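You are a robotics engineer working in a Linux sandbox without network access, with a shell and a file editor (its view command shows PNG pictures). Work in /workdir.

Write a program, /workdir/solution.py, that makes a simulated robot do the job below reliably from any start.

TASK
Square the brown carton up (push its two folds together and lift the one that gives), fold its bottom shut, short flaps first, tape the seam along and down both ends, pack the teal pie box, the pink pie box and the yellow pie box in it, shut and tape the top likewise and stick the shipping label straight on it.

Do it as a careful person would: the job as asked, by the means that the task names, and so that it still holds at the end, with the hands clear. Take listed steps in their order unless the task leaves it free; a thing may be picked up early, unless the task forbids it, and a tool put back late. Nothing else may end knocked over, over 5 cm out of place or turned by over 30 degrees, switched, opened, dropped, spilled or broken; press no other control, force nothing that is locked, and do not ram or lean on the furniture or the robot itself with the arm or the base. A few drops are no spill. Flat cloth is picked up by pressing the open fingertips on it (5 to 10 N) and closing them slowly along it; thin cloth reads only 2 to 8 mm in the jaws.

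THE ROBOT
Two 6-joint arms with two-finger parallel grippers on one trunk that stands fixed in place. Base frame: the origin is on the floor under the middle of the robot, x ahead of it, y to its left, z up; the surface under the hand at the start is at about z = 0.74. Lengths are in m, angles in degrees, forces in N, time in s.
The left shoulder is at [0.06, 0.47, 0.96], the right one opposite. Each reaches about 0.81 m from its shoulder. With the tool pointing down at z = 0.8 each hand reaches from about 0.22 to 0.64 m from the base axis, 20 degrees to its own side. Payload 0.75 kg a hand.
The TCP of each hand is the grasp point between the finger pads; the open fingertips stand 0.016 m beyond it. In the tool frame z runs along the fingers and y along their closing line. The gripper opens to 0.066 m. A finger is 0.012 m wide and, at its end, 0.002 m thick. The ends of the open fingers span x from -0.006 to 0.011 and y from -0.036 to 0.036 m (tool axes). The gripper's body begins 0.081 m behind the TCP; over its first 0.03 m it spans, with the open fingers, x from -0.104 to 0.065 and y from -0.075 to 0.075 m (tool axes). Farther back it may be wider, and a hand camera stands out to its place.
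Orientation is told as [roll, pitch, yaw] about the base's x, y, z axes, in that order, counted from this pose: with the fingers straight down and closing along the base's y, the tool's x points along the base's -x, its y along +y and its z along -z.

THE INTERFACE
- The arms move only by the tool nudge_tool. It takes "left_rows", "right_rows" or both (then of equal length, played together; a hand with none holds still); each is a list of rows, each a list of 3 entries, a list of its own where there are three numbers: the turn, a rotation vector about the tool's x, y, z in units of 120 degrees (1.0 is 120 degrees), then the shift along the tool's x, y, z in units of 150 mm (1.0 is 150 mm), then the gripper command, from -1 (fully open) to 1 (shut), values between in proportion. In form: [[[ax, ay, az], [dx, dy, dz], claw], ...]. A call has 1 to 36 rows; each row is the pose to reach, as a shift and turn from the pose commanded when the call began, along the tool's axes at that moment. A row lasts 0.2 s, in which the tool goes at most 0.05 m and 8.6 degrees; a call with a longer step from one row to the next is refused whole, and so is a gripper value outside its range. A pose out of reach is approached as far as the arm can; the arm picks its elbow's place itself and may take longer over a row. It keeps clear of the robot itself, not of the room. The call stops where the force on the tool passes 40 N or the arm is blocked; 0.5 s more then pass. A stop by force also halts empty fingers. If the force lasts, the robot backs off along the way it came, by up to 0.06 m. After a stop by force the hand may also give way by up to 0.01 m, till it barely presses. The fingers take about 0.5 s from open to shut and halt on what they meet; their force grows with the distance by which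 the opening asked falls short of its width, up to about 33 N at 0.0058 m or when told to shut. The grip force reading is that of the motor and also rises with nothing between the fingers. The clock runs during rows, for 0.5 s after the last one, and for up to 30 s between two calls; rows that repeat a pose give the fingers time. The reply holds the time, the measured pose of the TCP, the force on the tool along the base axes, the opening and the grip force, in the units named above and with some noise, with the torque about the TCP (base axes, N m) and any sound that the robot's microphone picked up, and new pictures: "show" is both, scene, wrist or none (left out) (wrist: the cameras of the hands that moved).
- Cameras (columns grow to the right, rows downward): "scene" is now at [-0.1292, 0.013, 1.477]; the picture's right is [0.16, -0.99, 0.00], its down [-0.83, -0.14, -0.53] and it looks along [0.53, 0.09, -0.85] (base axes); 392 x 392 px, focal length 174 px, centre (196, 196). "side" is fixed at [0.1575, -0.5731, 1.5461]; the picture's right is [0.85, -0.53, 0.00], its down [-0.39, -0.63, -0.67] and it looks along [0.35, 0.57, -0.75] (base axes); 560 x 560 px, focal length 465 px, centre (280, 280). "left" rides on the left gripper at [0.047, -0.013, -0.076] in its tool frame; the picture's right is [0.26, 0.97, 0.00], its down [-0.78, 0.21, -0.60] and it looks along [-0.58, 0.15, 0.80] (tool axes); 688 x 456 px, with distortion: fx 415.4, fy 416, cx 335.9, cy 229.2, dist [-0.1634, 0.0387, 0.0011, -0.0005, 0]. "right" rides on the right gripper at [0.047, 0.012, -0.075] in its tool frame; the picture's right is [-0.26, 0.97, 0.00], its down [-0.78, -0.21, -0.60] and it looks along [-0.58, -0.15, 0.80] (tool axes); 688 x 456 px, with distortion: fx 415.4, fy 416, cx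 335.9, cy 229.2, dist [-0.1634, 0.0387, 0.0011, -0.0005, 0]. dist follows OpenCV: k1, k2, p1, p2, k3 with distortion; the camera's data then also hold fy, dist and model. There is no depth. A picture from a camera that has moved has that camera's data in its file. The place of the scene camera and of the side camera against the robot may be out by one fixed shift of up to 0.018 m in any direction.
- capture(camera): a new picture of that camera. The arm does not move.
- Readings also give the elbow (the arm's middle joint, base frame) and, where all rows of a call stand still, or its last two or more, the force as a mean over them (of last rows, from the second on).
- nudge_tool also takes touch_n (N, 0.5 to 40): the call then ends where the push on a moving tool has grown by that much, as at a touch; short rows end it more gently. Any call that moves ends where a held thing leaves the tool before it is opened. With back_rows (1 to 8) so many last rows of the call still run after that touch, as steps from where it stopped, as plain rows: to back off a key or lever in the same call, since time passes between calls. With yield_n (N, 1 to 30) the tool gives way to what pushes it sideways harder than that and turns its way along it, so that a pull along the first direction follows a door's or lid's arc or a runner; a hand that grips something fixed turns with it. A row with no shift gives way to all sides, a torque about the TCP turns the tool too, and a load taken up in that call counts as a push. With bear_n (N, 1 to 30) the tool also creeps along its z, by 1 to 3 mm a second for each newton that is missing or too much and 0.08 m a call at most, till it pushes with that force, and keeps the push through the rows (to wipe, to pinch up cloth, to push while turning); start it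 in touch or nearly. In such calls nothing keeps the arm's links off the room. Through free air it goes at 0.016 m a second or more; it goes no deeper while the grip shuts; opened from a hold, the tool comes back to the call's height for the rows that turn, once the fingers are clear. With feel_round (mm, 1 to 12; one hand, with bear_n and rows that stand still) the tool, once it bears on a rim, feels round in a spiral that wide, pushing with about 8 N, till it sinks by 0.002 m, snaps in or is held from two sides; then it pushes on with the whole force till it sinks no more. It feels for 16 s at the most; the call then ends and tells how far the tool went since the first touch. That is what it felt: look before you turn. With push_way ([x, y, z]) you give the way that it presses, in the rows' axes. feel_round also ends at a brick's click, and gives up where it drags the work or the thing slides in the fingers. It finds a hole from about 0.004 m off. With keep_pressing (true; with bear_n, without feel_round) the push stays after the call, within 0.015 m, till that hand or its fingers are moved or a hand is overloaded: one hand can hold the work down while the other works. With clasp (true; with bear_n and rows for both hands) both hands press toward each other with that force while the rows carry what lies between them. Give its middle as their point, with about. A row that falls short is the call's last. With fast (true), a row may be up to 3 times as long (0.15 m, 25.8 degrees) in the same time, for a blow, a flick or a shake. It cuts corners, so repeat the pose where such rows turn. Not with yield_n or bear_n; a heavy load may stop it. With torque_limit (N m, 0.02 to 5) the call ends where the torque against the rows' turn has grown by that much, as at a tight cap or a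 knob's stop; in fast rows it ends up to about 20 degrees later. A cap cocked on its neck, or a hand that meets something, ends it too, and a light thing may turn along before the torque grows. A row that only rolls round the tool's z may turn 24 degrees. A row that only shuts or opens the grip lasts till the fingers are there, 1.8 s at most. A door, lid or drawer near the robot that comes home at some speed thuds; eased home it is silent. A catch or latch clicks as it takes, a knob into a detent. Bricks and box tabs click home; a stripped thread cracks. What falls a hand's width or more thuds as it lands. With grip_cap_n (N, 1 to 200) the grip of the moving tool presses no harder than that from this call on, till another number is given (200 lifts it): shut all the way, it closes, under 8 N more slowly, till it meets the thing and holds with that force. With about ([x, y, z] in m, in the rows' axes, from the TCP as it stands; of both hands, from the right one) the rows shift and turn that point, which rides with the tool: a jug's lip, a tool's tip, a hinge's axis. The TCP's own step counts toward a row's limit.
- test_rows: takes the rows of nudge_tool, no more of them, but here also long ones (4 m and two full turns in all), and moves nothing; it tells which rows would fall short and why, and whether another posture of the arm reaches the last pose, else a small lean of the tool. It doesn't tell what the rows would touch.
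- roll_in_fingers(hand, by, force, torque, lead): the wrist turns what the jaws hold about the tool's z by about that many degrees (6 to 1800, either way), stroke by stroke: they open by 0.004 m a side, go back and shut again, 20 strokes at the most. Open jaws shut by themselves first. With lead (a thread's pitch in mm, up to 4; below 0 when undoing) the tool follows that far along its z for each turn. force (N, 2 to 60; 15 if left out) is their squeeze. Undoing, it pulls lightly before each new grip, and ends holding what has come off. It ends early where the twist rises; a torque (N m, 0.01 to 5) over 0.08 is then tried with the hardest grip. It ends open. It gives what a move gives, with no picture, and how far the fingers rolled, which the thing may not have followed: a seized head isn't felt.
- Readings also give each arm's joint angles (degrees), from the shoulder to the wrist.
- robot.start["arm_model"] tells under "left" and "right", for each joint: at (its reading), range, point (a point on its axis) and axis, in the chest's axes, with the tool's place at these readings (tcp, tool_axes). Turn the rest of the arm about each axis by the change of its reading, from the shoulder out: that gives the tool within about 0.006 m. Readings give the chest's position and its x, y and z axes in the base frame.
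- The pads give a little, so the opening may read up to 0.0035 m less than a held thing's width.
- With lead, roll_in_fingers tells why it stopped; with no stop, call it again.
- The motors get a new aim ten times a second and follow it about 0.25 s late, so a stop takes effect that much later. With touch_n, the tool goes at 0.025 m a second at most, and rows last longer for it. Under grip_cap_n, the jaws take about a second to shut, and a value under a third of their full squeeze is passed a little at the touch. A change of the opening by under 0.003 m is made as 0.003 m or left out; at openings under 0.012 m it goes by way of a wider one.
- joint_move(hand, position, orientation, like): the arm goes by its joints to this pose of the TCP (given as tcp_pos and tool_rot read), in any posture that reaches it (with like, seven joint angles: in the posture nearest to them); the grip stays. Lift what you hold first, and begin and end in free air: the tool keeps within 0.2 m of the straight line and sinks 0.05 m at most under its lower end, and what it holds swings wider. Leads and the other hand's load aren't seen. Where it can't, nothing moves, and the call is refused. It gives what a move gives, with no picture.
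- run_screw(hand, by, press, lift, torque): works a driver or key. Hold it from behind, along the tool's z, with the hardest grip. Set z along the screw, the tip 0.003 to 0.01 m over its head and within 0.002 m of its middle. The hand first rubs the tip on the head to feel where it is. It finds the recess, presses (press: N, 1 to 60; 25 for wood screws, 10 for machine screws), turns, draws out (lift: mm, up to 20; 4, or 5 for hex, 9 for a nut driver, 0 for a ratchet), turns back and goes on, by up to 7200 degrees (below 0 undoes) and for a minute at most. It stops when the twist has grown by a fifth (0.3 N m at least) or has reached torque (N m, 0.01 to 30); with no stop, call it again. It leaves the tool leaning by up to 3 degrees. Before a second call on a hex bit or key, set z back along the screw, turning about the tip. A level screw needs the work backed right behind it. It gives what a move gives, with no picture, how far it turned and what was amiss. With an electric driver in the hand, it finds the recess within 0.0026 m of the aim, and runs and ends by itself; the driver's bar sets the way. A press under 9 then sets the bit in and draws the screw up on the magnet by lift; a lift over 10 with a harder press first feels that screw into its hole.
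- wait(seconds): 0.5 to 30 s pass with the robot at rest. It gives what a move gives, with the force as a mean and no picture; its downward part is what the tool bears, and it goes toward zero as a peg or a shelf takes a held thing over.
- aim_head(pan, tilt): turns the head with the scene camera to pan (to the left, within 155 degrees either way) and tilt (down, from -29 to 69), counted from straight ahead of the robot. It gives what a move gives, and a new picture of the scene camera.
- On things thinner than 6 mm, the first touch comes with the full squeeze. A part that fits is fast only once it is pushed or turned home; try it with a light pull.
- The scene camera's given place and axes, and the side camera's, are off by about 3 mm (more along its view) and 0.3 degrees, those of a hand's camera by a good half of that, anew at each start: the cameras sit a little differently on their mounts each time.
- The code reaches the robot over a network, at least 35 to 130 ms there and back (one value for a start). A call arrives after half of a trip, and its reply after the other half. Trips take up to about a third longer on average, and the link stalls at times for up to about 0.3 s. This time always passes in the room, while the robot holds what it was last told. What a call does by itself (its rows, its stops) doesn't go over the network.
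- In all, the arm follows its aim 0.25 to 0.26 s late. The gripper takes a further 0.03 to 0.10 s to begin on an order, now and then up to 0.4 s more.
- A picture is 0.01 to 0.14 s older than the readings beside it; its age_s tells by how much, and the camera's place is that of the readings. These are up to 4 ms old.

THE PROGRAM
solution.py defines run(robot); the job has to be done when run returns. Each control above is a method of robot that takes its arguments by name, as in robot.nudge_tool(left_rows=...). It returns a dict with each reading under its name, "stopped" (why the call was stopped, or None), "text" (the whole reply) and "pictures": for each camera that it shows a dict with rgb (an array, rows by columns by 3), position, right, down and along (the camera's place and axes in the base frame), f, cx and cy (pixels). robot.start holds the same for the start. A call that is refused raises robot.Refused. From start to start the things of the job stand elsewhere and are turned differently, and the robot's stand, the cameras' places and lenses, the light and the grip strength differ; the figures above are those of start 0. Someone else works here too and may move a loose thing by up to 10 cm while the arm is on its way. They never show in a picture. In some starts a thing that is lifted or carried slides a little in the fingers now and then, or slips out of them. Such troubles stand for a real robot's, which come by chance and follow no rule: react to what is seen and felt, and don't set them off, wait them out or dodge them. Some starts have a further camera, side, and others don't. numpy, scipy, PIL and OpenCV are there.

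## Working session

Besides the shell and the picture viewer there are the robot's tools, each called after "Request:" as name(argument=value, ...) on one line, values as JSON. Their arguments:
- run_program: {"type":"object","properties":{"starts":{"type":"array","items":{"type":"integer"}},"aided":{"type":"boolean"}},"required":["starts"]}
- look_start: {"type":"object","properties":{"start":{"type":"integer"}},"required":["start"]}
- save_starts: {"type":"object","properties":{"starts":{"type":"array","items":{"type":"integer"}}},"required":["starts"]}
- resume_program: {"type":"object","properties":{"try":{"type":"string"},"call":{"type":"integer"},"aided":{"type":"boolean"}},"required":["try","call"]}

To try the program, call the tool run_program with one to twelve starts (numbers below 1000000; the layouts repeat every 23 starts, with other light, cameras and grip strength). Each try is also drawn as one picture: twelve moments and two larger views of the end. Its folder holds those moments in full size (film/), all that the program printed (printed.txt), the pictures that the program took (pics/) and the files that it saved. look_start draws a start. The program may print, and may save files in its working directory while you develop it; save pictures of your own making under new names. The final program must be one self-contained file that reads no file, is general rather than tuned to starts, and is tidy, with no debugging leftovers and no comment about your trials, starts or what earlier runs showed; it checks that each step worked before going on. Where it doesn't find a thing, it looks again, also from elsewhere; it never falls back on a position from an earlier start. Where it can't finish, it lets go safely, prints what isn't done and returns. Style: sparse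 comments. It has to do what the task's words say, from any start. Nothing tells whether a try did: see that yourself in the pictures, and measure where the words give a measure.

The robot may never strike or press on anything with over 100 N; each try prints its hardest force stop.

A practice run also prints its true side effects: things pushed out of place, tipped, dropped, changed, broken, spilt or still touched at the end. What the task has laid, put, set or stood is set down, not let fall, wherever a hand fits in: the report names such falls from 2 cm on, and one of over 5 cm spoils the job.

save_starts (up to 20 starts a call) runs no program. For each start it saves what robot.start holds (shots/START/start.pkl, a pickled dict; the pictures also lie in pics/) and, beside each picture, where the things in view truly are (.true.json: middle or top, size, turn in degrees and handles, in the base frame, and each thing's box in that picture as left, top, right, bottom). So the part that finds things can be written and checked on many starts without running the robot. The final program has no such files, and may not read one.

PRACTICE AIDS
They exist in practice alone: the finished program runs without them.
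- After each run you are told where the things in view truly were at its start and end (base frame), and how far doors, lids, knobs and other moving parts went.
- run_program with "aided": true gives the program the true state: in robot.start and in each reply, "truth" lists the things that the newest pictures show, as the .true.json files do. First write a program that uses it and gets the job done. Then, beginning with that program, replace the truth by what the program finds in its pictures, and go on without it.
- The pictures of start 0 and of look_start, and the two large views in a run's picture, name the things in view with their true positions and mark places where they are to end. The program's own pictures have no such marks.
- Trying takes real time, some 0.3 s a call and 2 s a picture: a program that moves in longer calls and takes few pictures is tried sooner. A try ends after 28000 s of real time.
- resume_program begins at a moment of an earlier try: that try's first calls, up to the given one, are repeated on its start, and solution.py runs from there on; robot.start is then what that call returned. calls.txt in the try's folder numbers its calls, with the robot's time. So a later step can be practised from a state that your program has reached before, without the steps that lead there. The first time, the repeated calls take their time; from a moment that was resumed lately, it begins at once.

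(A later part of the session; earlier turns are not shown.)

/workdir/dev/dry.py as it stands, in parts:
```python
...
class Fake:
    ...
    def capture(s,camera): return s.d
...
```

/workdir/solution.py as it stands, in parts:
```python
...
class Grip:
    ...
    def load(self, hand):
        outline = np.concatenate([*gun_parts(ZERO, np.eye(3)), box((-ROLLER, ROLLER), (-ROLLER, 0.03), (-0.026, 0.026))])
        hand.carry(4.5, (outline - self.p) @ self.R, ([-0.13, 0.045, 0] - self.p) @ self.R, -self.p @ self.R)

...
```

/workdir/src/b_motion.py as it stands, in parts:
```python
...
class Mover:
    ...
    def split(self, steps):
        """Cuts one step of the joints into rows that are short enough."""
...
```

View /tmp/m.png

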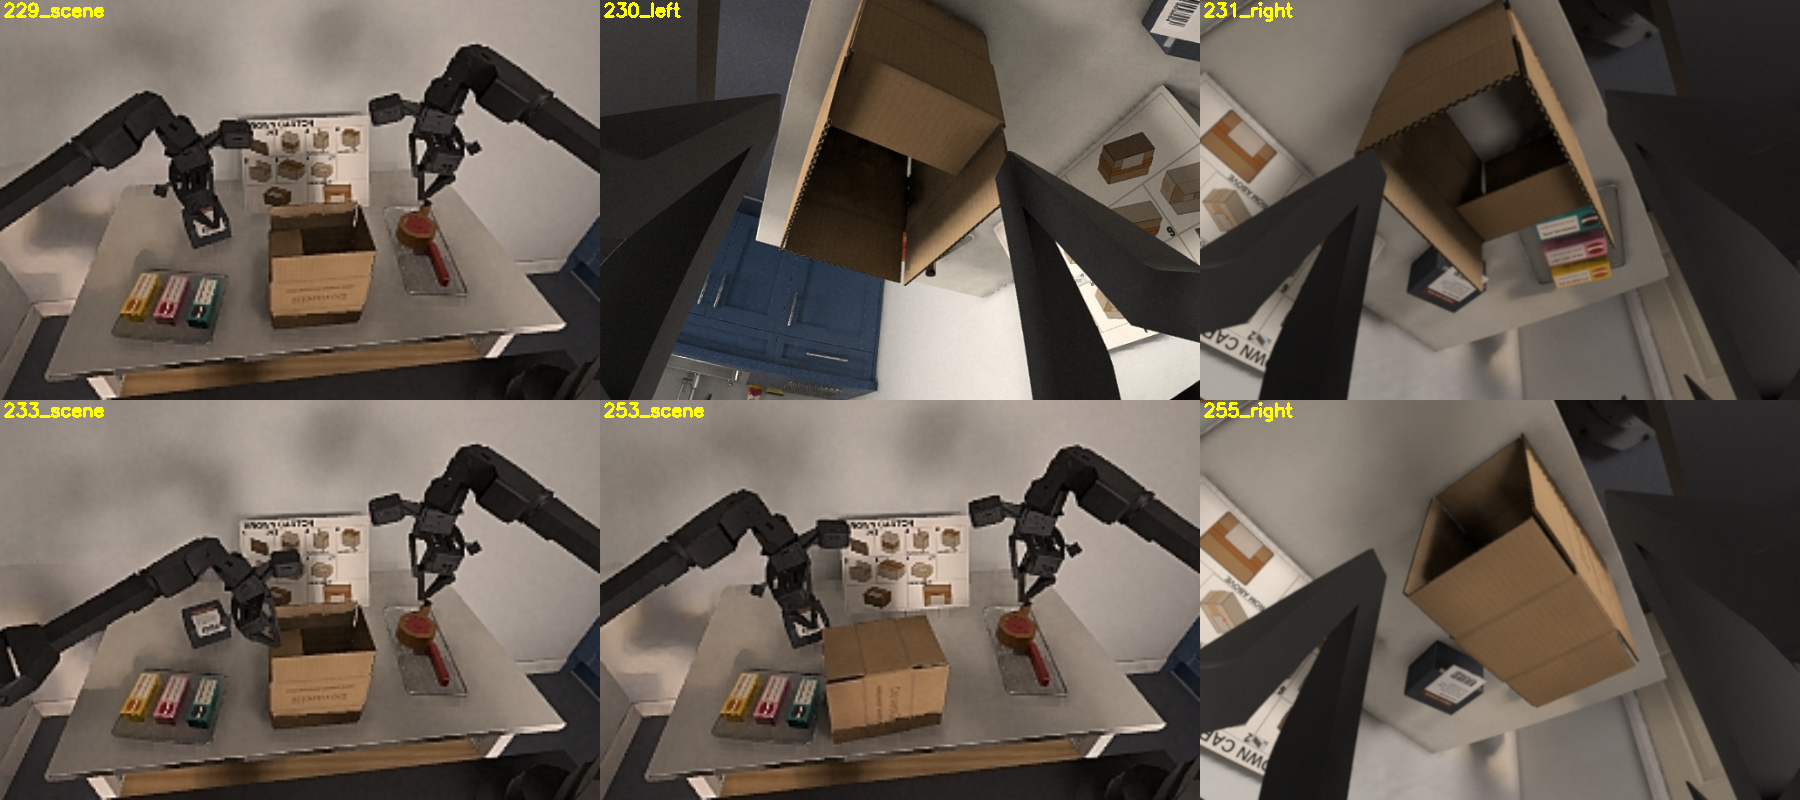

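```bash
cd /workdir && cat > dev/probe.py <<'EOF'
import numpy as np
def run(robot):
    s=robot.start
    for h in ('left','right'): print(h,s[h+'_tcp_pos'],s[h+'_tool_rot'],s[h+'_width'],s[h+'_grasp_force'],s[h+'_wrist_force'])
    T={}
    for c in ('scene','left','right','side'):
        try: T.update({t['name']:t for t in robot.capture(camera=c)['truth']})
        except Exception as e: pass
    for n,t in T.items():
        if 'bottom' in n or n in('brown carton','brown carton left wall','shipping label'): print(n[-18:],t.get('centre'),t.get('now'),t.get('yaw'),t.get('tilt'))
EOF
cp dev/probe.py solution.py
```

```text
(no output)
```

Request:
resume_program(try="103_start118", call=212, aided=true)

```text
start 118: the program ran to its end; ended at 326 s after 4 calls; force stops 0; side effects: order carton front bottom is still touched; picture: runs/104_start118/film.png
truly, at the start (base frame, m): brown carton middle [0.476, -0.087, 0.742], turned -95.0 degrees; pie box middle [0.41, 0.128, 0.762], turned -12.0 degrees; brown carton inside top [0.432, -0.083, 0.818], turned -95.0 degrees; pie box middle [0.426, 0.206, 0.762], turned -12.0 degrees; pie box middle [0.443, 0.284, 0.762], turned -12.0 degrees; shipping label middle [0.652, 0.129, 0.815], turned -71.0 degrees; brown carton front bottom flap middle [0.388, -0.079, 0.742], turned to 0.0 degrees (shut 90.0, open 0.0); brown carton left bottom flap middle [0.394, -0.05, 0.748], turned to 0.0 degrees (shut 90.0, open 0.0); brown carton back bottom flap middle [0.376, -0.229, 0.751], turned to 0.0 degrees (shut 90.0, open 0.0); brown carton right bottom flap middle [0.377, -0.259, 0.744], turned to -0.0 degrees (shut 90.0, open 0.0); brown carton left wall middle [0.479, -0.057, 0.748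], turned to 2.0 degrees (shut 90.0, open 0.0); brown carton back wall middle [0.464, -0.236, 0.751], turned to 178.0 degrees (shut 90.0, open 0.0); order tray middle [0.426, 0.206, 0.745], turned -102.0 degrees; brown carton right wall middle [0.462, -0.266, 0.744], turned to 2.0 degrees (shut 90.0, open 0.0); brown carton left top flap middle [0.563, -0.063, 0.748], turned to 0.0 degrees (shut 90.0, open 0.0); brown carton front top flap middle [0.565, -0.094, 0.742], turned to 0.0 degrees (shut 90.0, open 0.0)
truly, at the end (base frame, m): brown carton middle [0.33, -0.138, 0.866], turned -91.0 degrees; pie box middle [0.41, 0.128, 0.762], turned -12.0 degrees; brown carton inside top [0.406, -0.139, 0.911], turned -91.0 degrees; pie box middle [0.426, 0.206, 0.762], turned -12.0 degrees; pie box middle [0.443, 0.284, 0.762], turned -12.0 degrees; shipping label middle [0.652, 0.129, 0.815], turned -71.0 degrees; brown carton right bottom flap middle [0.405, -0.248, 0.951], turned to 1.2 degrees (shut 90.0, open 0.0); brown carton front bottom flap middle [0.332, -0.138, 0.955], turned to 2.8 degrees (shut 90.0, open 0.0); brown carton left bottom flap middle [0.406, -0.073, 0.918], turned to 82.8 degrees (shut 90.0, open 0.0); brown carton right wall middle [0.405, -0.249, 0.866], turned to 87.7 degrees (shut 90.0, open 0.0); brown carton left wall middle [0.408, -0.035, 0.866], turned to 87.7 degrees (shut 90.0, open 0.0); brown carton back bottom flap middle [0.483, -0.146, 0.955], turned to 0.0 degrees (shut 90.0, open 0.0); brown carton back wall middle [0.483, -0.146, 0.866], turned to 92.3 degrees (shut 90.0, open 0.0); brown carton front top flap middle [0.33, -0.138, 0.778], turned to 0.6 degrees (shut 90.0, open 0.0); brown carton left top flap middle [0.408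, -0.036, 0.782], turned to 1.2 degrees (shut 90.0, open 0.0); brown carton right top flap middle [0.405, -0.249, 0.782], turned to -0.0 degrees (shut 90.0, open 0.0)
truly, parts that move: brown carton front bottom flap turns from 90 (shut) to 0 (open) degrees: 0 at the start, 0 to 2.8 on the way, 2.8 at the end; brown carton left bottom flap turns from 90 (shut) to 0 (open) degrees: 0 at the start, 0 to 130.5 on the way, 82.8 at the end; brown carton back bottom flap turns from 90 (shut) to 0 (open) degrees: 0 at the start, -1.6 to 0.4 on the way, 0 at the end; brown carton right bottom flap turns from 90 (shut) to 0 (open) degrees: -0 at the start, -0 to 2 on the way, 1.2 at the end; brown carton left wall turns from 90 (shut) to 0 (open) degrees: 2 at the start, 2 to 124.6 on the way, 87.7 at the end; brown carton back wall turns from 90 (shut) to 0 (open) degrees: 178 at the start, 55.4 to 178 on the way, 92.3 at the end; brown carton right wall turns from 90 (shut) to 0 (open) degrees: 2 at the start, 2 to 124.6 on the way, 87.7 at the end; brown carton left top flap turns from 90 (shut) to 0 (open) degrees: 0 at the start, 0 to 1.2 on the way, 1.2 at the end
left [0.3279, -0.0822, 0.9659] [3.2, -27.5, -95.1] 0.0026 21.3 [5.0, -9.3, 0.2]
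right [0.3723, -0.2595, 0.998] [33.3, 1.9, -4.7] 0.0 16.2 [-6.9, -3.1, -1.2]
brown carton [0.33, -0.138, 0.866] None -91.0 90
shipping label [0.652, 0.129, 0.815] None -71.0 0
 right bottom flap [0.405, -0.248, 0.951] 1.2 None None
 front bottom flap [0.332, -0.138, 0.955] 2.8 None None
n left bottom flap [0.406, -0.073, 0.918] 82.8 None None
n carton left wall [0.408, -0.035, 0.866] 87.7 None None
n back bottom flap [0.483, -0.146, 0.955] 0.0 None None
```

Request:
resume_program(try="103_start118", call=213, aided=true)

```text
start 118: the program ran to its end; ended at 332 s after 4 calls; force stops 0; side effects: order carton front bottom is still touched; order carton right bottom is still touched; picture: runs/105_start118/film.png
truly, at the start (base frame, m): brown carton middle [0.476, -0.087, 0.742], turned -95.0 degrees; pie box middle [0.41, 0.128, 0.762], turned -12.0 degrees; brown carton inside top [0.432, -0.083, 0.818], turned -95.0 degrees; pie box middle [0.426, 0.206, 0.762], turned -12.0 degrees; pie box middle [0.443, 0.284, 0.762], turned -12.0 degrees; shipping label middle [0.652, 0.129, 0.815], turned -71.0 degrees; brown carton front bottom flap middle [0.388, -0.079, 0.742], turned to 0.0 degrees (shut 90.0, open 0.0); brown carton left bottom flap middle [0.394, -0.05, 0.748], turned to 0.0 degrees (shut 90.0, open 0.0); brown carton back bottom flap middle [0.376, -0.229, 0.751], turned to 0.0 degrees (shut 90.0, open 0.0); brown carton right bottom flap middle [0.377, -0.259, 0.744], turned to -0.0 degrees (shut 90.0, open 0.0); brown carton left wall middle [0.479, -0.057, 0.748], turned to 2.0 degrees (shut 90.0, open 0.0); brown carton back wall middle [0.464, -0.236, 0.751], turned to 178.0 degrees (shut 90.0, open 0.0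); order tray middle [0.426, 0.206, 0.745], turned -102.0 degrees; brown carton right wall middle [0.462, -0.266, 0.744], turned to 2.0 degrees (shut 90.0, open 0.0); brown carton left top flap middle [0.563, -0.063, 0.748], turned to 0.0 degrees (shut 90.0, open 0.0); brown carton front top flap middle [0.565, -0.094, 0.742], turned to 0.0 degrees (shut 90.0, open 0.0)
truly, at the end (base frame, m): brown carton middle [0.35, -0.126, 0.867], turned -86.0 degrees; pie box middle [0.41, 0.128, 0.762], turned -12.0 degrees; pie box middle [0.426, 0.206, 0.762], turned -12.0 degrees; pie box middle [0.443, 0.284, 0.762], turned -12.0 degrees; shipping label middle [0.652, 0.129, 0.815], turned -71.0 degrees; brown carton right bottom flap middle [0.433, -0.221, 0.951], turned to 2.2 degrees (shut 90.0, open 0.0); brown carton right wall middle [0.434, -0.222, 0.866], turned to 93.5 degrees (shut 90.0, open 0.0); brown carton front bottom flap middle [0.352, -0.125, 0.955], turned to 3.0 degrees (shut 90.0, open 0.0); brown carton left bottom flap middle [0.423, -0.044, 0.927], turned to 69.0 degrees (shut 90.0, open 0.0); brown carton right top flap middle [0.433, -0.222, 0.782], turned to -0.0 degrees (shut 90.0, open 0.0); brown carton left wall middle [0.419, -0.009, 0.867], turned to 93.5 degrees (shut 90.0, open 0.0); brown carton back bottom flap middle [0.504, -0.106, 0.955], turned to -2.9 degrees (shut 90.0, open 0.0); brown carton back wall middle [0.502, -0.106, 0.867], turned to 86.5 degrees (shut 90.0, open 0.0); brown carton front top flap middle [0.349, -0.125, 0.778], turned to -1.2 degrees (shut 90.0, open 0.0); brown carton back top flap middle [0.501, -0.106, 0.778], turned to 2.5 degrees (shut 90.0, open 0.0); brown carton left top flap middle [0.419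, -0.01, 0.782], turned to 1.2 degrees (shut 90.0, open 0.0)
truly, parts that move: brown carton front bottom flap turns from 90 (shut) to 0 (open) degrees: 0 at the start, 0 to 3 on the way, 3 at the end; brown carton left bottom flap turns from 90 (shut) to 0 (open) degrees: 0 at the start, 0 to 82.8 on the way, 69 at the end; brown carton back bottom flap turns from 90 (shut) to 0 (open) degrees: 0 at the start, -2.9 to 0 on the way, -2.9 at the end; brown carton right bottom flap turns from 90 (shut) to 0 (open) degrees: -0 at the start, -0 to 2.2 on the way, 2.2 at the end; brown carton left wall turns from 90 (shut) to 0 (open) degrees: 2 at the start, 2 to 93.5 on the way, 93.5 at the end; brown carton back wall turns from 90 (shut) to 0 (open) degrees: 178 at the start, 86.5 to 178 on the way, 86.5 at the end; brown carton right wall turns from 90 (shut) to 0 (open) degrees: 2 at the start, 2 to 93.5 on the way, 93.5 at the end; brown carton left top flap turns from 90 (shut) to 0 (open) degrees: 0 at the start, 0 to 1.2 on the way, 1.2 at the end
left [0.3439, -0.0702, 0.966] [2.4, -27.0, -92.3] 0.0029 21.3 [-1.6, 8.2, 0.2]
right [0.4297, -0.2422, 0.917] [19.6, -10.3, -7.8] 0.0 16.1 [7.2, -6.3, 8.1]
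brown carton [0.35, -0.126, 0.867] None -86.0 90
shipping label [0.652, 0.129, 0.815] None -71.0 0
 right bottom flap [0.433, -0.221, 0.951] 2.2 None None
 front bottom flap [0.352, -0.125, 0.955] 3.0 None None
n left bottom flap [0.423, -0.044, 0.927] 69.0 None None
n carton left wall [0.419, -0.009, 0.867] 93.5 None None
n back bottom flap [0.504, -0.106, 0.955] -2.9 None None
```

```bash
cd /workdir && python3 - <<'EOF'
import cv2,numpy as np,glob
I=[]
for r in ('104','105'):
  for c in ('left','right','side'):
    f=sorted(glob.glob('runs/%s_start118/pics/*_%s.png'%(r,c)),key=lambda f:int(f.split('/')[-1].split('_')[0]))[-1]
    im=cv2.imread(f); im=cv2.resize(im,(600,400)) if c!='side' else cv2.resize(im[100:380,70:490],(600,400)); I.append(im)
cv2.imwrite('/tmp/m.png',np.vstack([np.hstack(I[:3]),np.hstack(I[3:])]))
EOF
cat dev/r.py; cat b.sh; wc -l dev/hooks.py; sed -n '/^def stages/,$p' dev/hooks.py
```

```text
def run(robot): stages(Bot(Spy(robot)), troubles=6)
#!/bin/sh
# b.sh MAIN [dry starts...] : dev build
cd /workdir; m=$1; shift; cat src/*.py dev/hooks.py dev/m2.py $m > solution.py; python3 -m py_compile solution.py && [ -n "$1" ] && python3 dev/dry2.py "$@" 2>&1 | tail -60; true
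120 dev/hooks.py
```

View /tmp/m.png

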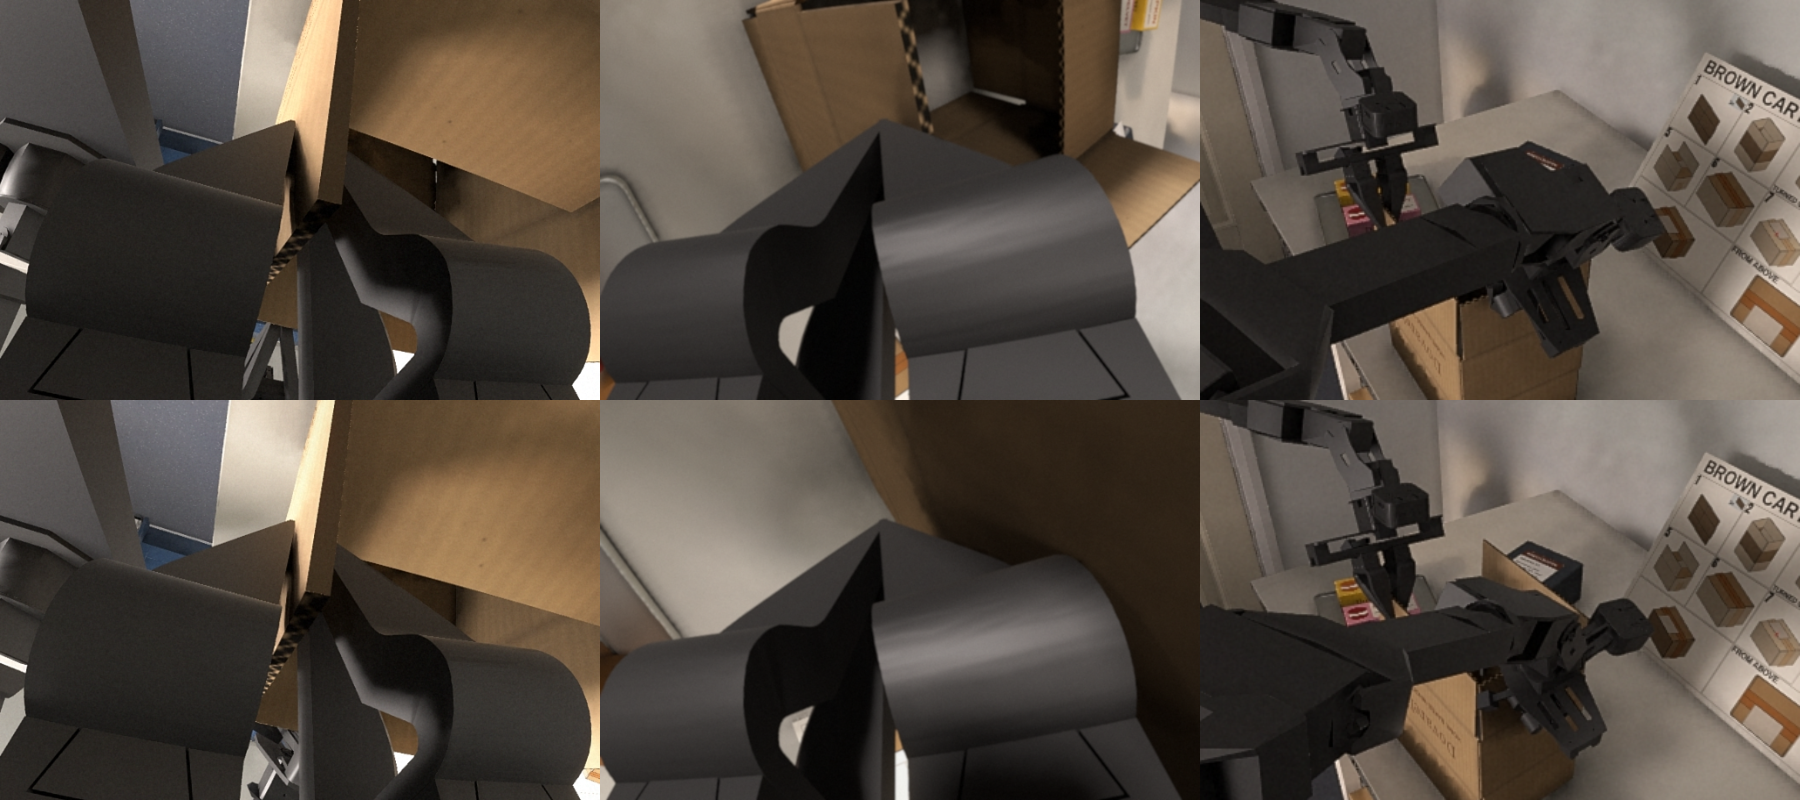

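```bash
cd /workdir && cp keep/v102.py solution.py; cat dev/m2.py; python3 - <<'EOF'
import json,glob
for f in glob.glob('shots/0/pics/*scene*.true.json')[:1]:
    d=json.load(open(f))
    for t in (d if isinstance(d,list) else d['things']):
        if 'carton' in t['name']: print(t['name'],t.get('size'))
EOF
sed -n '/^class Mover/,$p' src/b_motion.py; grep -n "fold_right" runs/101_start3/moves.txt | cut -c1-260
```

```text
NAMES = 'calibrate find_things square_up turn_over fold_bottom_shorts bring_to_work shut_and_tape turn_back open_for_packing pack_pies ready_top fold_top_shorts stick_label'.split()
class Stop(BaseException): pass
LASTSTAGE = [None]; TROUBLES = [0, 99]; SKIP = [0]
def _wrap(name, f):
    def wrapped(bot):
        n = name.replace('fold_', '').replace('_and_', '_') + ('2' if len(bot.packed) == 3 and name in ('bring_to_work', 'shut_and_tape') else ''); TAG[0] = n; c = NC[0]
        f(bot)
        if NC[0] > c: keep(bot, n)
        if n == LASTSTAGE[0]: raise Stop
    return wrapped
for _n in NAMES: globals()[_n] = _wrap(_n, globals()[_n])
_retreat = retreat
def retreat(bot):
    import sys; e = sys.exc_info()[1]
    log('TROUBLE', TAG[0], str(e)[:110], [f.lineno for f in traceback.extract_tb(e.__traceback__) if f.lineno > 1050 and f.name not in ('attempt', 'wrapped')]); TROUBLES[0] += 1
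    if not DRY:
        for c in ('scene', 'side'):
            try: bot.robot.capture(camera=c)
            except Exception: pass
    if DRY or TROUBLES[0] >= TROUBLES[1]: raise Stop
    _retreat(bot)
def stages(bot, phase=0, last=None, troubles=3, skip=0):
    LASTSTAGE[0] = last; TROUBLES[1] = troubles; P = dict(list(phases().items())[phase:]); k = next(iter(P)); P[k] = P[k][skip:]
    try: work(bot, P)
    except Stop: pass
    except Exception: log(traceback.format_exc())
brown carton [0.21, 0.101, 0.004]
brown carton inside [0.198, 0.138]
brown carton left bottom flap None
brown carton front bottom flap None
brown carton back bottom flap None
brown carton left wall None
brown carton right bottom flap None
brown carton back wall None
brown carton left top flap None
brown carton right wall None
class Mover:
    """Turns aims into rows for the robot."""

    def __init__(self, robot):
        self.robot = robot
        self.hands = {name: Hand(name, robot.start) for name in HANDS}
        self.left, self.right = self.hands['left'], self.hands['right']

    def call(self, control, **arguments):
        try:
            reply = getattr(self.robot, control)(**arguments)
        except self.robot.Refused as refusal:
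            raise Trouble('a move was refused: %s' % refusal)
        stopped = reply.get('stopped')
        for hand in self.hands.values():
            hand.read(reply)
            if stopped:
                hand.halt()
        need(not stopped, 'a move was stopped: %s' % stopped)

    def run(self, paths, **options):
        """Plays lists of (joints, opening, force), one list for each hand that moves."""
        length = max(map(len, paths.values()))
        orders = {}
        for name, path in paths.items():
            hand = self.hands[name]
            orders[name] = [np.r_[hand.nominal.solve(*hand.sent, hand.q)[0], hand.w]]
            for item in path + path[-1:] * (length - len(path)):
                hand.advance(*item)
                orders[name].append(np.r_[hand.order(), hand.w])
        rows = [row for i in range(length) for row in self.split({n: o[i:i + 2] for n, o in orders.items()})]
        try:
            for first in range(0, len(rows), 36):
                self.send(rows[first:first + 36], options)
        except Trouble:
            for name in paths:
                self.hands[name].halt()
            raise

    def split(self, steps):
        """Cuts one step of the joints into rows that are short enough."""
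        count = 1 + int(max(abs(b - a).max() for a, b in steps.values()) / 0.25)
        while True:
            poses = {name: [(*self.hands[name].nominal.pose(v[:6]), b[6]) for v in np.linspace(a, b, count + 1)]
                     for name, (a, b) in steps.items()}
            if all(norm(u[0] - v[0]) < 0.048 and norm(rotvec(u[1].T @ v[1])) < 0.145
                   for path in poses.values() for u, v in zip(path, path[1:])):
                return [{name: path[i + 1] for name, path in poses.items()} for i in range(count)]
            count += 1

    def send(self, rows, options):
        arguments = {}
        for name in rows[0]:
            p0, R0 = self.hands[name].sent
            arguments[name + '_rows'] = [
                [(np.degrees(rotvec(R0.T @ R)) / 120).tolist(), (R0.T @ (p - p0) / 0.15).tolist(),
                 float(np.clip(1 - w / 0.033, -1, 1))] for p, R, w in (row[name] for row in rows)]
            self.hands[name].sent = rows[-1][name][:2]
        self.call('nudge_tool', **arguments, **options)

    def follow(self, options=None, **paths):
        """Plays lists of aims."""
        joints = {}
        for name, path in paths.items():
            arm, q = self.hands[name].arm, self.hands[name].q
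            joints[name] = []
            for aim in path:
                q, margin = arm.solve(aim.p, aim.R, q)
                need(margin > -1, 'the %s hand cannot reach its place' % name)
                joints[name].append((q, aim.w, aim.F))
        self.run(joints, **(options or {}))

    def go(self, step=0.035, turn=7, hold=0, options=None, **aims):
        """Straight lines to the aims, with the forces ramped gently."""
        starts = {name: self.hands[name].aim for name in aims}
        count = 1
        for name, b in aims.items():
            a = starts[name]
            count = max(count, norm(b.p - a.p) / step, np.degrees(norm(rotvec(a.R.T @ b.R))) / turn,
                        norm(b.F - a.F) / (2 if norm(b.F) < 7 else 1.2))
        shares = np.r_[np.linspace(0, 1, int(np.ceil(count)) + 1)[1:], np.ones(hold)]
        paths = {}
        for name, b in aims.items():
            a = starts[name]
            w = rotvec(a.R.T @ b.R)
            paths[name] = [Aim(a.p + (b.p - a.p) * k, a.R @ rot(w * k), b.w, a.F + (b.F - a.F) * k) for k in shares]
        self.follow(options, **paths)

    def swing(self, hand, q, w=None):
        """Goes straight by the joints; rows cannot pass the wrist's straight posture, so short jumps do that."""
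        path = np.linspace(hand.q, q, 3 + int(abs(q - hand.q).max() / 0.12))
        first = last = 0
        if hand.q[4] * q[4] < 0:
            straight = np.flatnonzero(abs(path[:, 4]) < 0.25)
            first, last = straight[0], straight[-1]
        if first:
            self.run({hand.name: [(v, None, ZERO) for v in path[1:first + 1]]})
        for i in range(last, first, -6)[::-1]:
            self.jump(hand, path[i])
        if last < len(path) - 1:
            self.run({hand.name: [(path[i], w if i >= len(path) - 3 else None, ZERO) for i in range(last + 1, len(path))]})

    def jump(self, hand, q):
        """A move by the joints that also passes the wrist's straight posture and sets the command anew."""
        hand.advance(q, None, ZERO)
        order = hand.order()
        p, R = hand.nominal.pose(order)
        try:
            self.call('joint_move', hand=hand.name, position=p.tolist(), orientation=to_rpy(R).tolist(),
                      like=np.insert(np.degrees(order), 2, 0).tolist())
        except Trouble:
            hand.halt()
            raise
        hand.sent, hand.lost = (p, R), False

    def settle(self, *names, within=0.0015, tries=3, limit=0.014):
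        """Corrects what friction has left of a free move."""
        for _ in range(tries):
            misses = {hand: norm(hand.now.p - hand.aim.p) for hand in map(self.hands.get, names)}
            need(max(misses.values()) < limit, 'a hand met something on its way')
            off = [hand for hand, miss in misses.items() if miss > within]
            if not off:
                return
            for hand in off:
                error = hand.q - hand.joints
                large = abs(error) > 0.0015
                hand.bias = hand.bias + error * large * (hand.way * np.sign(error) > 0.9)
                hand.way = np.where(large, np.sign(error), hand.way)
            self.run({hand.name: [(hand.q, hand.w, hand.F)] * 2 for hand in off})

    def grip(self, name, w, hold=2, **options):
        self.go(hold=hold, options=options, **{name: self.hands[name].aim.opened(w)})
```

```bash
cd /workdir && sed -n 1,120p dev/hooks.py | cut -c1-230 | grep -n -A14 "def keep\|def resume\|def restore\|moves.txt" | head -70; sed -n '/^class Hand/,/^class Mover/p' src/b_motion.py | sed -n '/def now/,/def advance/p' | head -70; sed -n '/def withdraw/,/def face/p' src/f_bot.py | head -50; grep -n "bottom_shorts" runs/101_start3/moves.txt | tail -19 | cut -c1-230
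```

```text
6:_LOG = open('log.txt', 'w'); _CALLS = open('moves.txt', 'w')
7-FRESH = set(); QUIET = [0]; SCORES = []; LASTFIT = [None]; NC = [0]; LAST = [None]; TRUTH = {}; T0 = time.time(); TAG = ['start']
8-def log(*a): print('c%d' % NC[0], *a, file=_LOG, flush=True)
9-class Spy:
10-    def __init__(s, r): s.r = r; s.start = r.start; s.Refused = r.Refused
11-    def __getattr__(s, k):
12-        def f(**a):
13-            try: rep = getattr(s.r, k)(**a)
14-            except s.r.Refused as e: NC[0] += 1; log('REFUSED', k, e); raise
15-            NC[0] += 1; LAST[0] = rep
16-            if k == 'nudge_tool' and TAG[0] != 'calibrate' and not DRY: print(NC[0], [f.lineno for f in traceback.extract_stack()[-7:-1] if f.name not in ('call', 'send', 'run', 'follow', 'go')], *['%s %s F%s w%.4f q%s' % (h[0], r
17-            if rep.get('stopped'): log('STOP', rep['stopped'])
18-            extra = [l for l in rep['text'].split('\n') if l and not l.startswith(('left', 'right', 'chest', 'head', 't:', 'pictures', 'stop'))]
19-            if extra and k != 'capture': log('  TEXT', [e[:150] for e in extra])
20-            if k == 'capture':
--
49:def keep(bot, name):
50-    if name == 'calibrate' and 'C' in TRUTH: t = TRUTH['C'][0]; bot.align = np.r_[t['centre'][:2], 0], bot.carton.yaw - t['yaw'], np.r_[bot.carton.values[:2], 0]
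51-    log('KEEP', name, 'real %.0f' % (time.time() - T0))
52-    pickle.dump((NC[0], pack_state({k: v for k, v in bot.__dict__.items() if k not in ('robot', 'left', 'right')})), open(name + '.state', 'wb'))
53:def restore(robot, run, name):
54-    n, d = pickle.load(open(glob.glob('/workdir/runs/%s*/%s.state' % (run, name))[0], 'rb')); NC[0] = n
55-    bot = Bot.__new__(Bot); bot.__dict__.update(unpack_state(d)); bot.left, bot.right = bot.hands['left'], bot.hands['right']; bot.robot = robot
56-    return bot
57-_fit = fit
58-def fit(shape, guess, spread, views, *a, **k):
59-    t = time.time(); f = _fit(shape, guess, spread, views, *a, **k)
60-    LASTFIT[0] = f
61-    QUIET[0] or log('  FIT', ''.join(v.name[0] for v in views), f.values[:8].round(4), 'sd', f.doubt[:8].round(4) if len(guess) < 9 else '', 'm%.2f n %d %.1fs' % (f.match, f.count, time.time() - t)); return f
62-def true_carton(bot):
63-    """(x, y, yaw, corner, flaps) as the truth has it, in the terms of bot.carton."""
64-    T = {k[1:].strip(): v[0] for k, v in TRUTH.items() if k[0] == 'C' and k in FRESH}
65-    walls = [T[k]['now'] for k in ('left wall', 'right wall') if k in T] or [180 - T[k]['now'] for k in ('back wall',) if k in T]
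66-    if not walls: return None
67-    th = np.mean(walls); e = np.array([-cos(th), sin(th), 0]); A, B = [], []
    def now(self):
        return Aim(*self.arm.pose(self.joints), self.width)

    @property
    def tip(self):
        return self.now.back(-TIP).p

    @property
    def aim(self):
        return Aim(*self.arm.pose(self.q), self.w, self.F)

    def beyond(self, aim):
        """The step from where an aim puts the point that pushes to where that is."""
        return self.now.p - aim.p + (self.now.R - aim.R) @ self.point

    def give(self, q, F):
        """How far the joints give under the arm's uncompensated weight, the load and the force F."""
        p, R, elbow, wrist = self.arm.chain(q)
        axes, points = self.arm.axes(q)
        shoulder = self.arm.shoulder
        loads = [(shoulder + 0.88 * (elbow - shoulder), 3.25 * Z, 2), (elbow + 0.62 * (wrist - elbow), 3.05 * Z, 3),
                 (wrist + 0.45 * (p - wrist), 2.22 * Z, 6), (p + R @ self.point, F, 6),
                 (p + R @ self.centre, self.weight * Z, 6)]
        torque = sum((np.cross(at - points, f) * axes).sum(1) * (np.arange(6) < n) for at, f, n in loads)
        return torque / self.STIFFNESS

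    def order(self):
        """The joint command that brings the arm to rest at self.q."""
        give = self.give(self.q, self.F)
        if self.firm and abs(give[0]) > 0.002:
            self.way[0] = np.sign(give[0])
        return self.q - self.offset + give + 0.95 * (self.SLACK + 0.42 * abs(give)) * self.way + self.bias

    def advance(self, q, w, F):
    def withdraw(self, by=0.07, **shifts):
        """Takes the force off the hands, then moves each by its shift and lifts it."""
        self.go(**{name: self.hands[name].aim.pushing() for name in shifts})
        self.go(**{name: self.hands[name].aim.moved(shift) for name, shift in shifts.items()})
        self.go(**{name: self.hands[name].aim.up(by) for name in shifts})

    def release(self, name):
        """Lets go and lifts the hand off the work."""
        hand = self.hands[name]
        hand.carry()
        if self.room(hand, hand.q) < 0.03 or hand.F.any():
            free = hand.now.opened(min(0.066, max(hand.w, hand.width + 0.012)))
            for aim in (free, free.back(0.05), free.back(0.05).up(0.08)):
                with suppress(Trouble):
                    self.go(step=0.015, hold=1, **{name: aim})

    def obstacles(self, *but):
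        blocks = [corners for name, thing in self.things.items() if name not in but for corners in thing]
        return blocks + (self.carton.parts() if self.carton and 'carton' not in but else [])

    def room(self, hand, q):
        """How far the arm in the posture q stays from everything."""
        centres, radii = balls = hand.balls(q)
        others, sizes = (self.right if hand is self.left else self.left).balls()
        apart = np.linalg.norm(centres[::3, None] - others[::2], axis=-1) - radii[::3, None] - sizes[::2]
        return min(clearance(balls, self.obstacles()), apart.min() - 0.02)

    def travel(self, name, aim, then=()):
        """Goes to an aim through free air, in a posture that suits the aims that follow."""
        hand = self.hands[name]
        goal = hand.posture(aim, then)
        need(hand.arm.solve(aim.p, aim.R, goal)[1] > -1, 'the %s hand cannot reach its place' % name)

        def raised(q, by):
            p, R = hand.arm.pose(q)
            inward = unit((hand.arm.shoulder - p) * [1, 1, 0])
            options = [hand.arm.solve(p + by * (Z + share * inward), R, q)[0] for share in (0.4, 0.6, 0.8, 1)]
            return max((v for v in options if hand.arm.room(v)[3:].min() > 0), key=lambda v: min(v[2], 0.7), default=q)

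        def margin(route):
            legs = zip([hand.q] + route, route)
            return min(self.room(hand, q) for a, b in legs for q in np.linspace(a, b, 2 + int(abs(b - a).max() / 0.1)))

        enough = min(0.03, self.room(hand, hand.q), self.room(hand, goal)) - 0.004
        routes = [[goal]]
        for by in (0.06, 0.12, 0.2):
            first, last = raised(hand.q, by), raised(goal, by)
            routes += [[first, goal], [last, goal], [first, last, goal]]
        routes.append([first, hand.posture(AWAY[name]), last, goal])
        for q in next((route for route in routes if margin(route) > enough), None) or max(routes, key=margin):
```

```bash
cd /workdir && for t in turn_over bottom_shorts; do echo $t; cat runs/0[89]*/log.txt runs/10[01]*/log.txt 2>/dev/null | grep "look $t" | awk -F'|' '{split($3,a," "); if (a[9]<30) print a[6],a[7],(a[8]>30?"Lfolded":"")}' | sort | uniq -c; done; echo before top shorts; for f in runs/0[89]*/log.txt runs/10[01]*/log.txt; do grep " look " $f | grep -B1 -m1 "look top_shorts" | head -1 | awk -F'|' '{split($4,a," "); split($3,b," "); printf "%s,%s(%s,%s) ", a[6],a[7],b[6],b[7]}'; done; echo; grep -n "FAR, NEAR\b.*=" src/*.py | head -2; grep -n "KEEP" runs/101_start3/log.txt | head -6; awk '$1>=183 && $1<=204' runs/101_start3/moves.txt | cut -c1-200
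```

```text
turn_over
      9   
      7 0 0 
     51 0 2 
      3 0 4 
      1 13 3 
      1 14 0.58 
bottom_shorts
     18 0 0 Lfolded
      3 0 2 
     41 0 2 Lfolded
      3 0 4 Lfolded
      1 0.54 1 
      1 18 0 
      1 2 2 Lfolded
before top shorts
-8,1(-8,2) -6,2(-6,0) -7,0.40(-6,0) -6,-0.30(-6,0) -6,1(-8,2) -6,0.60(-6,0) -8,1(-8,2) -5,1(-6,2) -6,1(-6,2) -6,1(-6,2) -8,0(-8,0) -6,0.30(-6,0) -6,-1(-6,-2) -6,1(-6,2) -6,-1(-6,-2) -6,1(-4,0) -5,-1(-6,-2) -6,0.50(-6,0) -7,1(-6,0) -6,0.40(-6,0) -8,1(-8,2) -5,-0.10(-6,0) -6,-0(-6,0) -16,-0.10(-16,0) -7,-0.20(-6,0) -8,0.40(-8,0) -6,0.40(-6,0) -6,1(-8,2) -6,1(-6,0) -6,-0.70(-6,0) -8,1(-8,2) -6,-0.60(-6,0) -7,0(-6,0) -6,1(-6,0) 
src/d_carton.py:4:FAR, NEAR, LEFT, RIGHT = range(4)
4:c51 KEEP calibrate real 65
16:c57 KEEP find_things real 75
23:c139 KEEP square_up real 192
25:c157 KEEP turn_over real 220
28:c203 KEEP bottom_shorts real 306
30:c219 KEEP bring_to_work real 329
184 [1125, 450] l [0.3195, -0.0405, 1.051] F[0.8, -1.3, 3.9] w0.0400 q60,25,61,9,66,-34
186 [] l [0.3185, -0.0421, 1.0177] F[-0.2, -0.6, 2.2] w0.0400 q60,25,67,10,61,-35
187 [] l [0.3174, -0.0711, 0.9686] F[-5.1, 10.0, -0.8] w0.0400 q62,32,66,10,55,-36
188 [] l [0.3173, -0.072, 0.9689] F[-3.7, 7.2, -0.4] w0.0024 q62,32,66,10,55,-36
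189 [1125, 450] r [0.3738, -0.2785, 1.0474] F[1.8, 1.2, 4.2] w0.0000 q14,-6,106,34,74,9
190 [] r [0.3768, -0.2795, 0.9967] F[1.1, -0.6, 3.0] w0.0000 q14,-3,112,35,66,4
191 [] r [0.3739, -0.2491, 0.9958] F[-6.9, -2.9, -1.9] w0.0000 q20,-2,111,35,63,8
192 [1659] l [0.3211, -0.0739, 0.9689] F[-2.3, 5.0, -0.2] w0.0025 q62,32,65,10,55,-36 r [0.4141, -0.1973, 0.9242] F[3.2, 7.8, 10.8] w0.0000 q32,10,108,17,43,23
193 [1661] l [0.319, -0.0743, 0.9688] F[-2.0, 5.3, 1.7] w0.0024 q62,32,65,10,55,-36 r [0.3726, -0.2019, 0.9816] F[7.8, 4.1, -0.4] w0.0000 q28,3,107,30,59,18
194 [] r [0.3725, -0.2018, 0.9816] F[8.1, 4.4, -0.2] w0.0000 q28,3,107,30,59,18
195 [] r [0.3725, -0.2018, 0.9816] F[7.3, 4.2, -0.1] w0.0000 q28,3,107,30,59,18
196 [] r [0.3714, -0.2022, 1.0522] F[0.9, 0.2, -4.6] w0.0000 q28,-0,97,28,71,25
197 [] l [0.3182, -0.0738, 0.9684] F[-2.9, 5.2, -0.6] w0.0253 q62,32,65,10,55,-36
198 [] l [0.3212, -0.0408, 1.0185] F[6.5, -11.4, 2.0] w0.0253 q60,25,67,10,61,-36
199 [1125, 450] r [0.3285, -0.2739, 1.1556] F[0.5, 0.1, -4.4] w0.0655 q32,-6,78,7,103,-41
200 [1125, 450] l [0.3429, 0.0409, 1.1332] F[-2.8, 5.2, -4.7] w0.0654 q57,34,25,-2,110,-25
204 [1125, 450] r [0.3285, -0.2742, 1.1558] F[0.9, 0.8, -3.3] w0.0655 q32,-6,78,7,103,-41
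```

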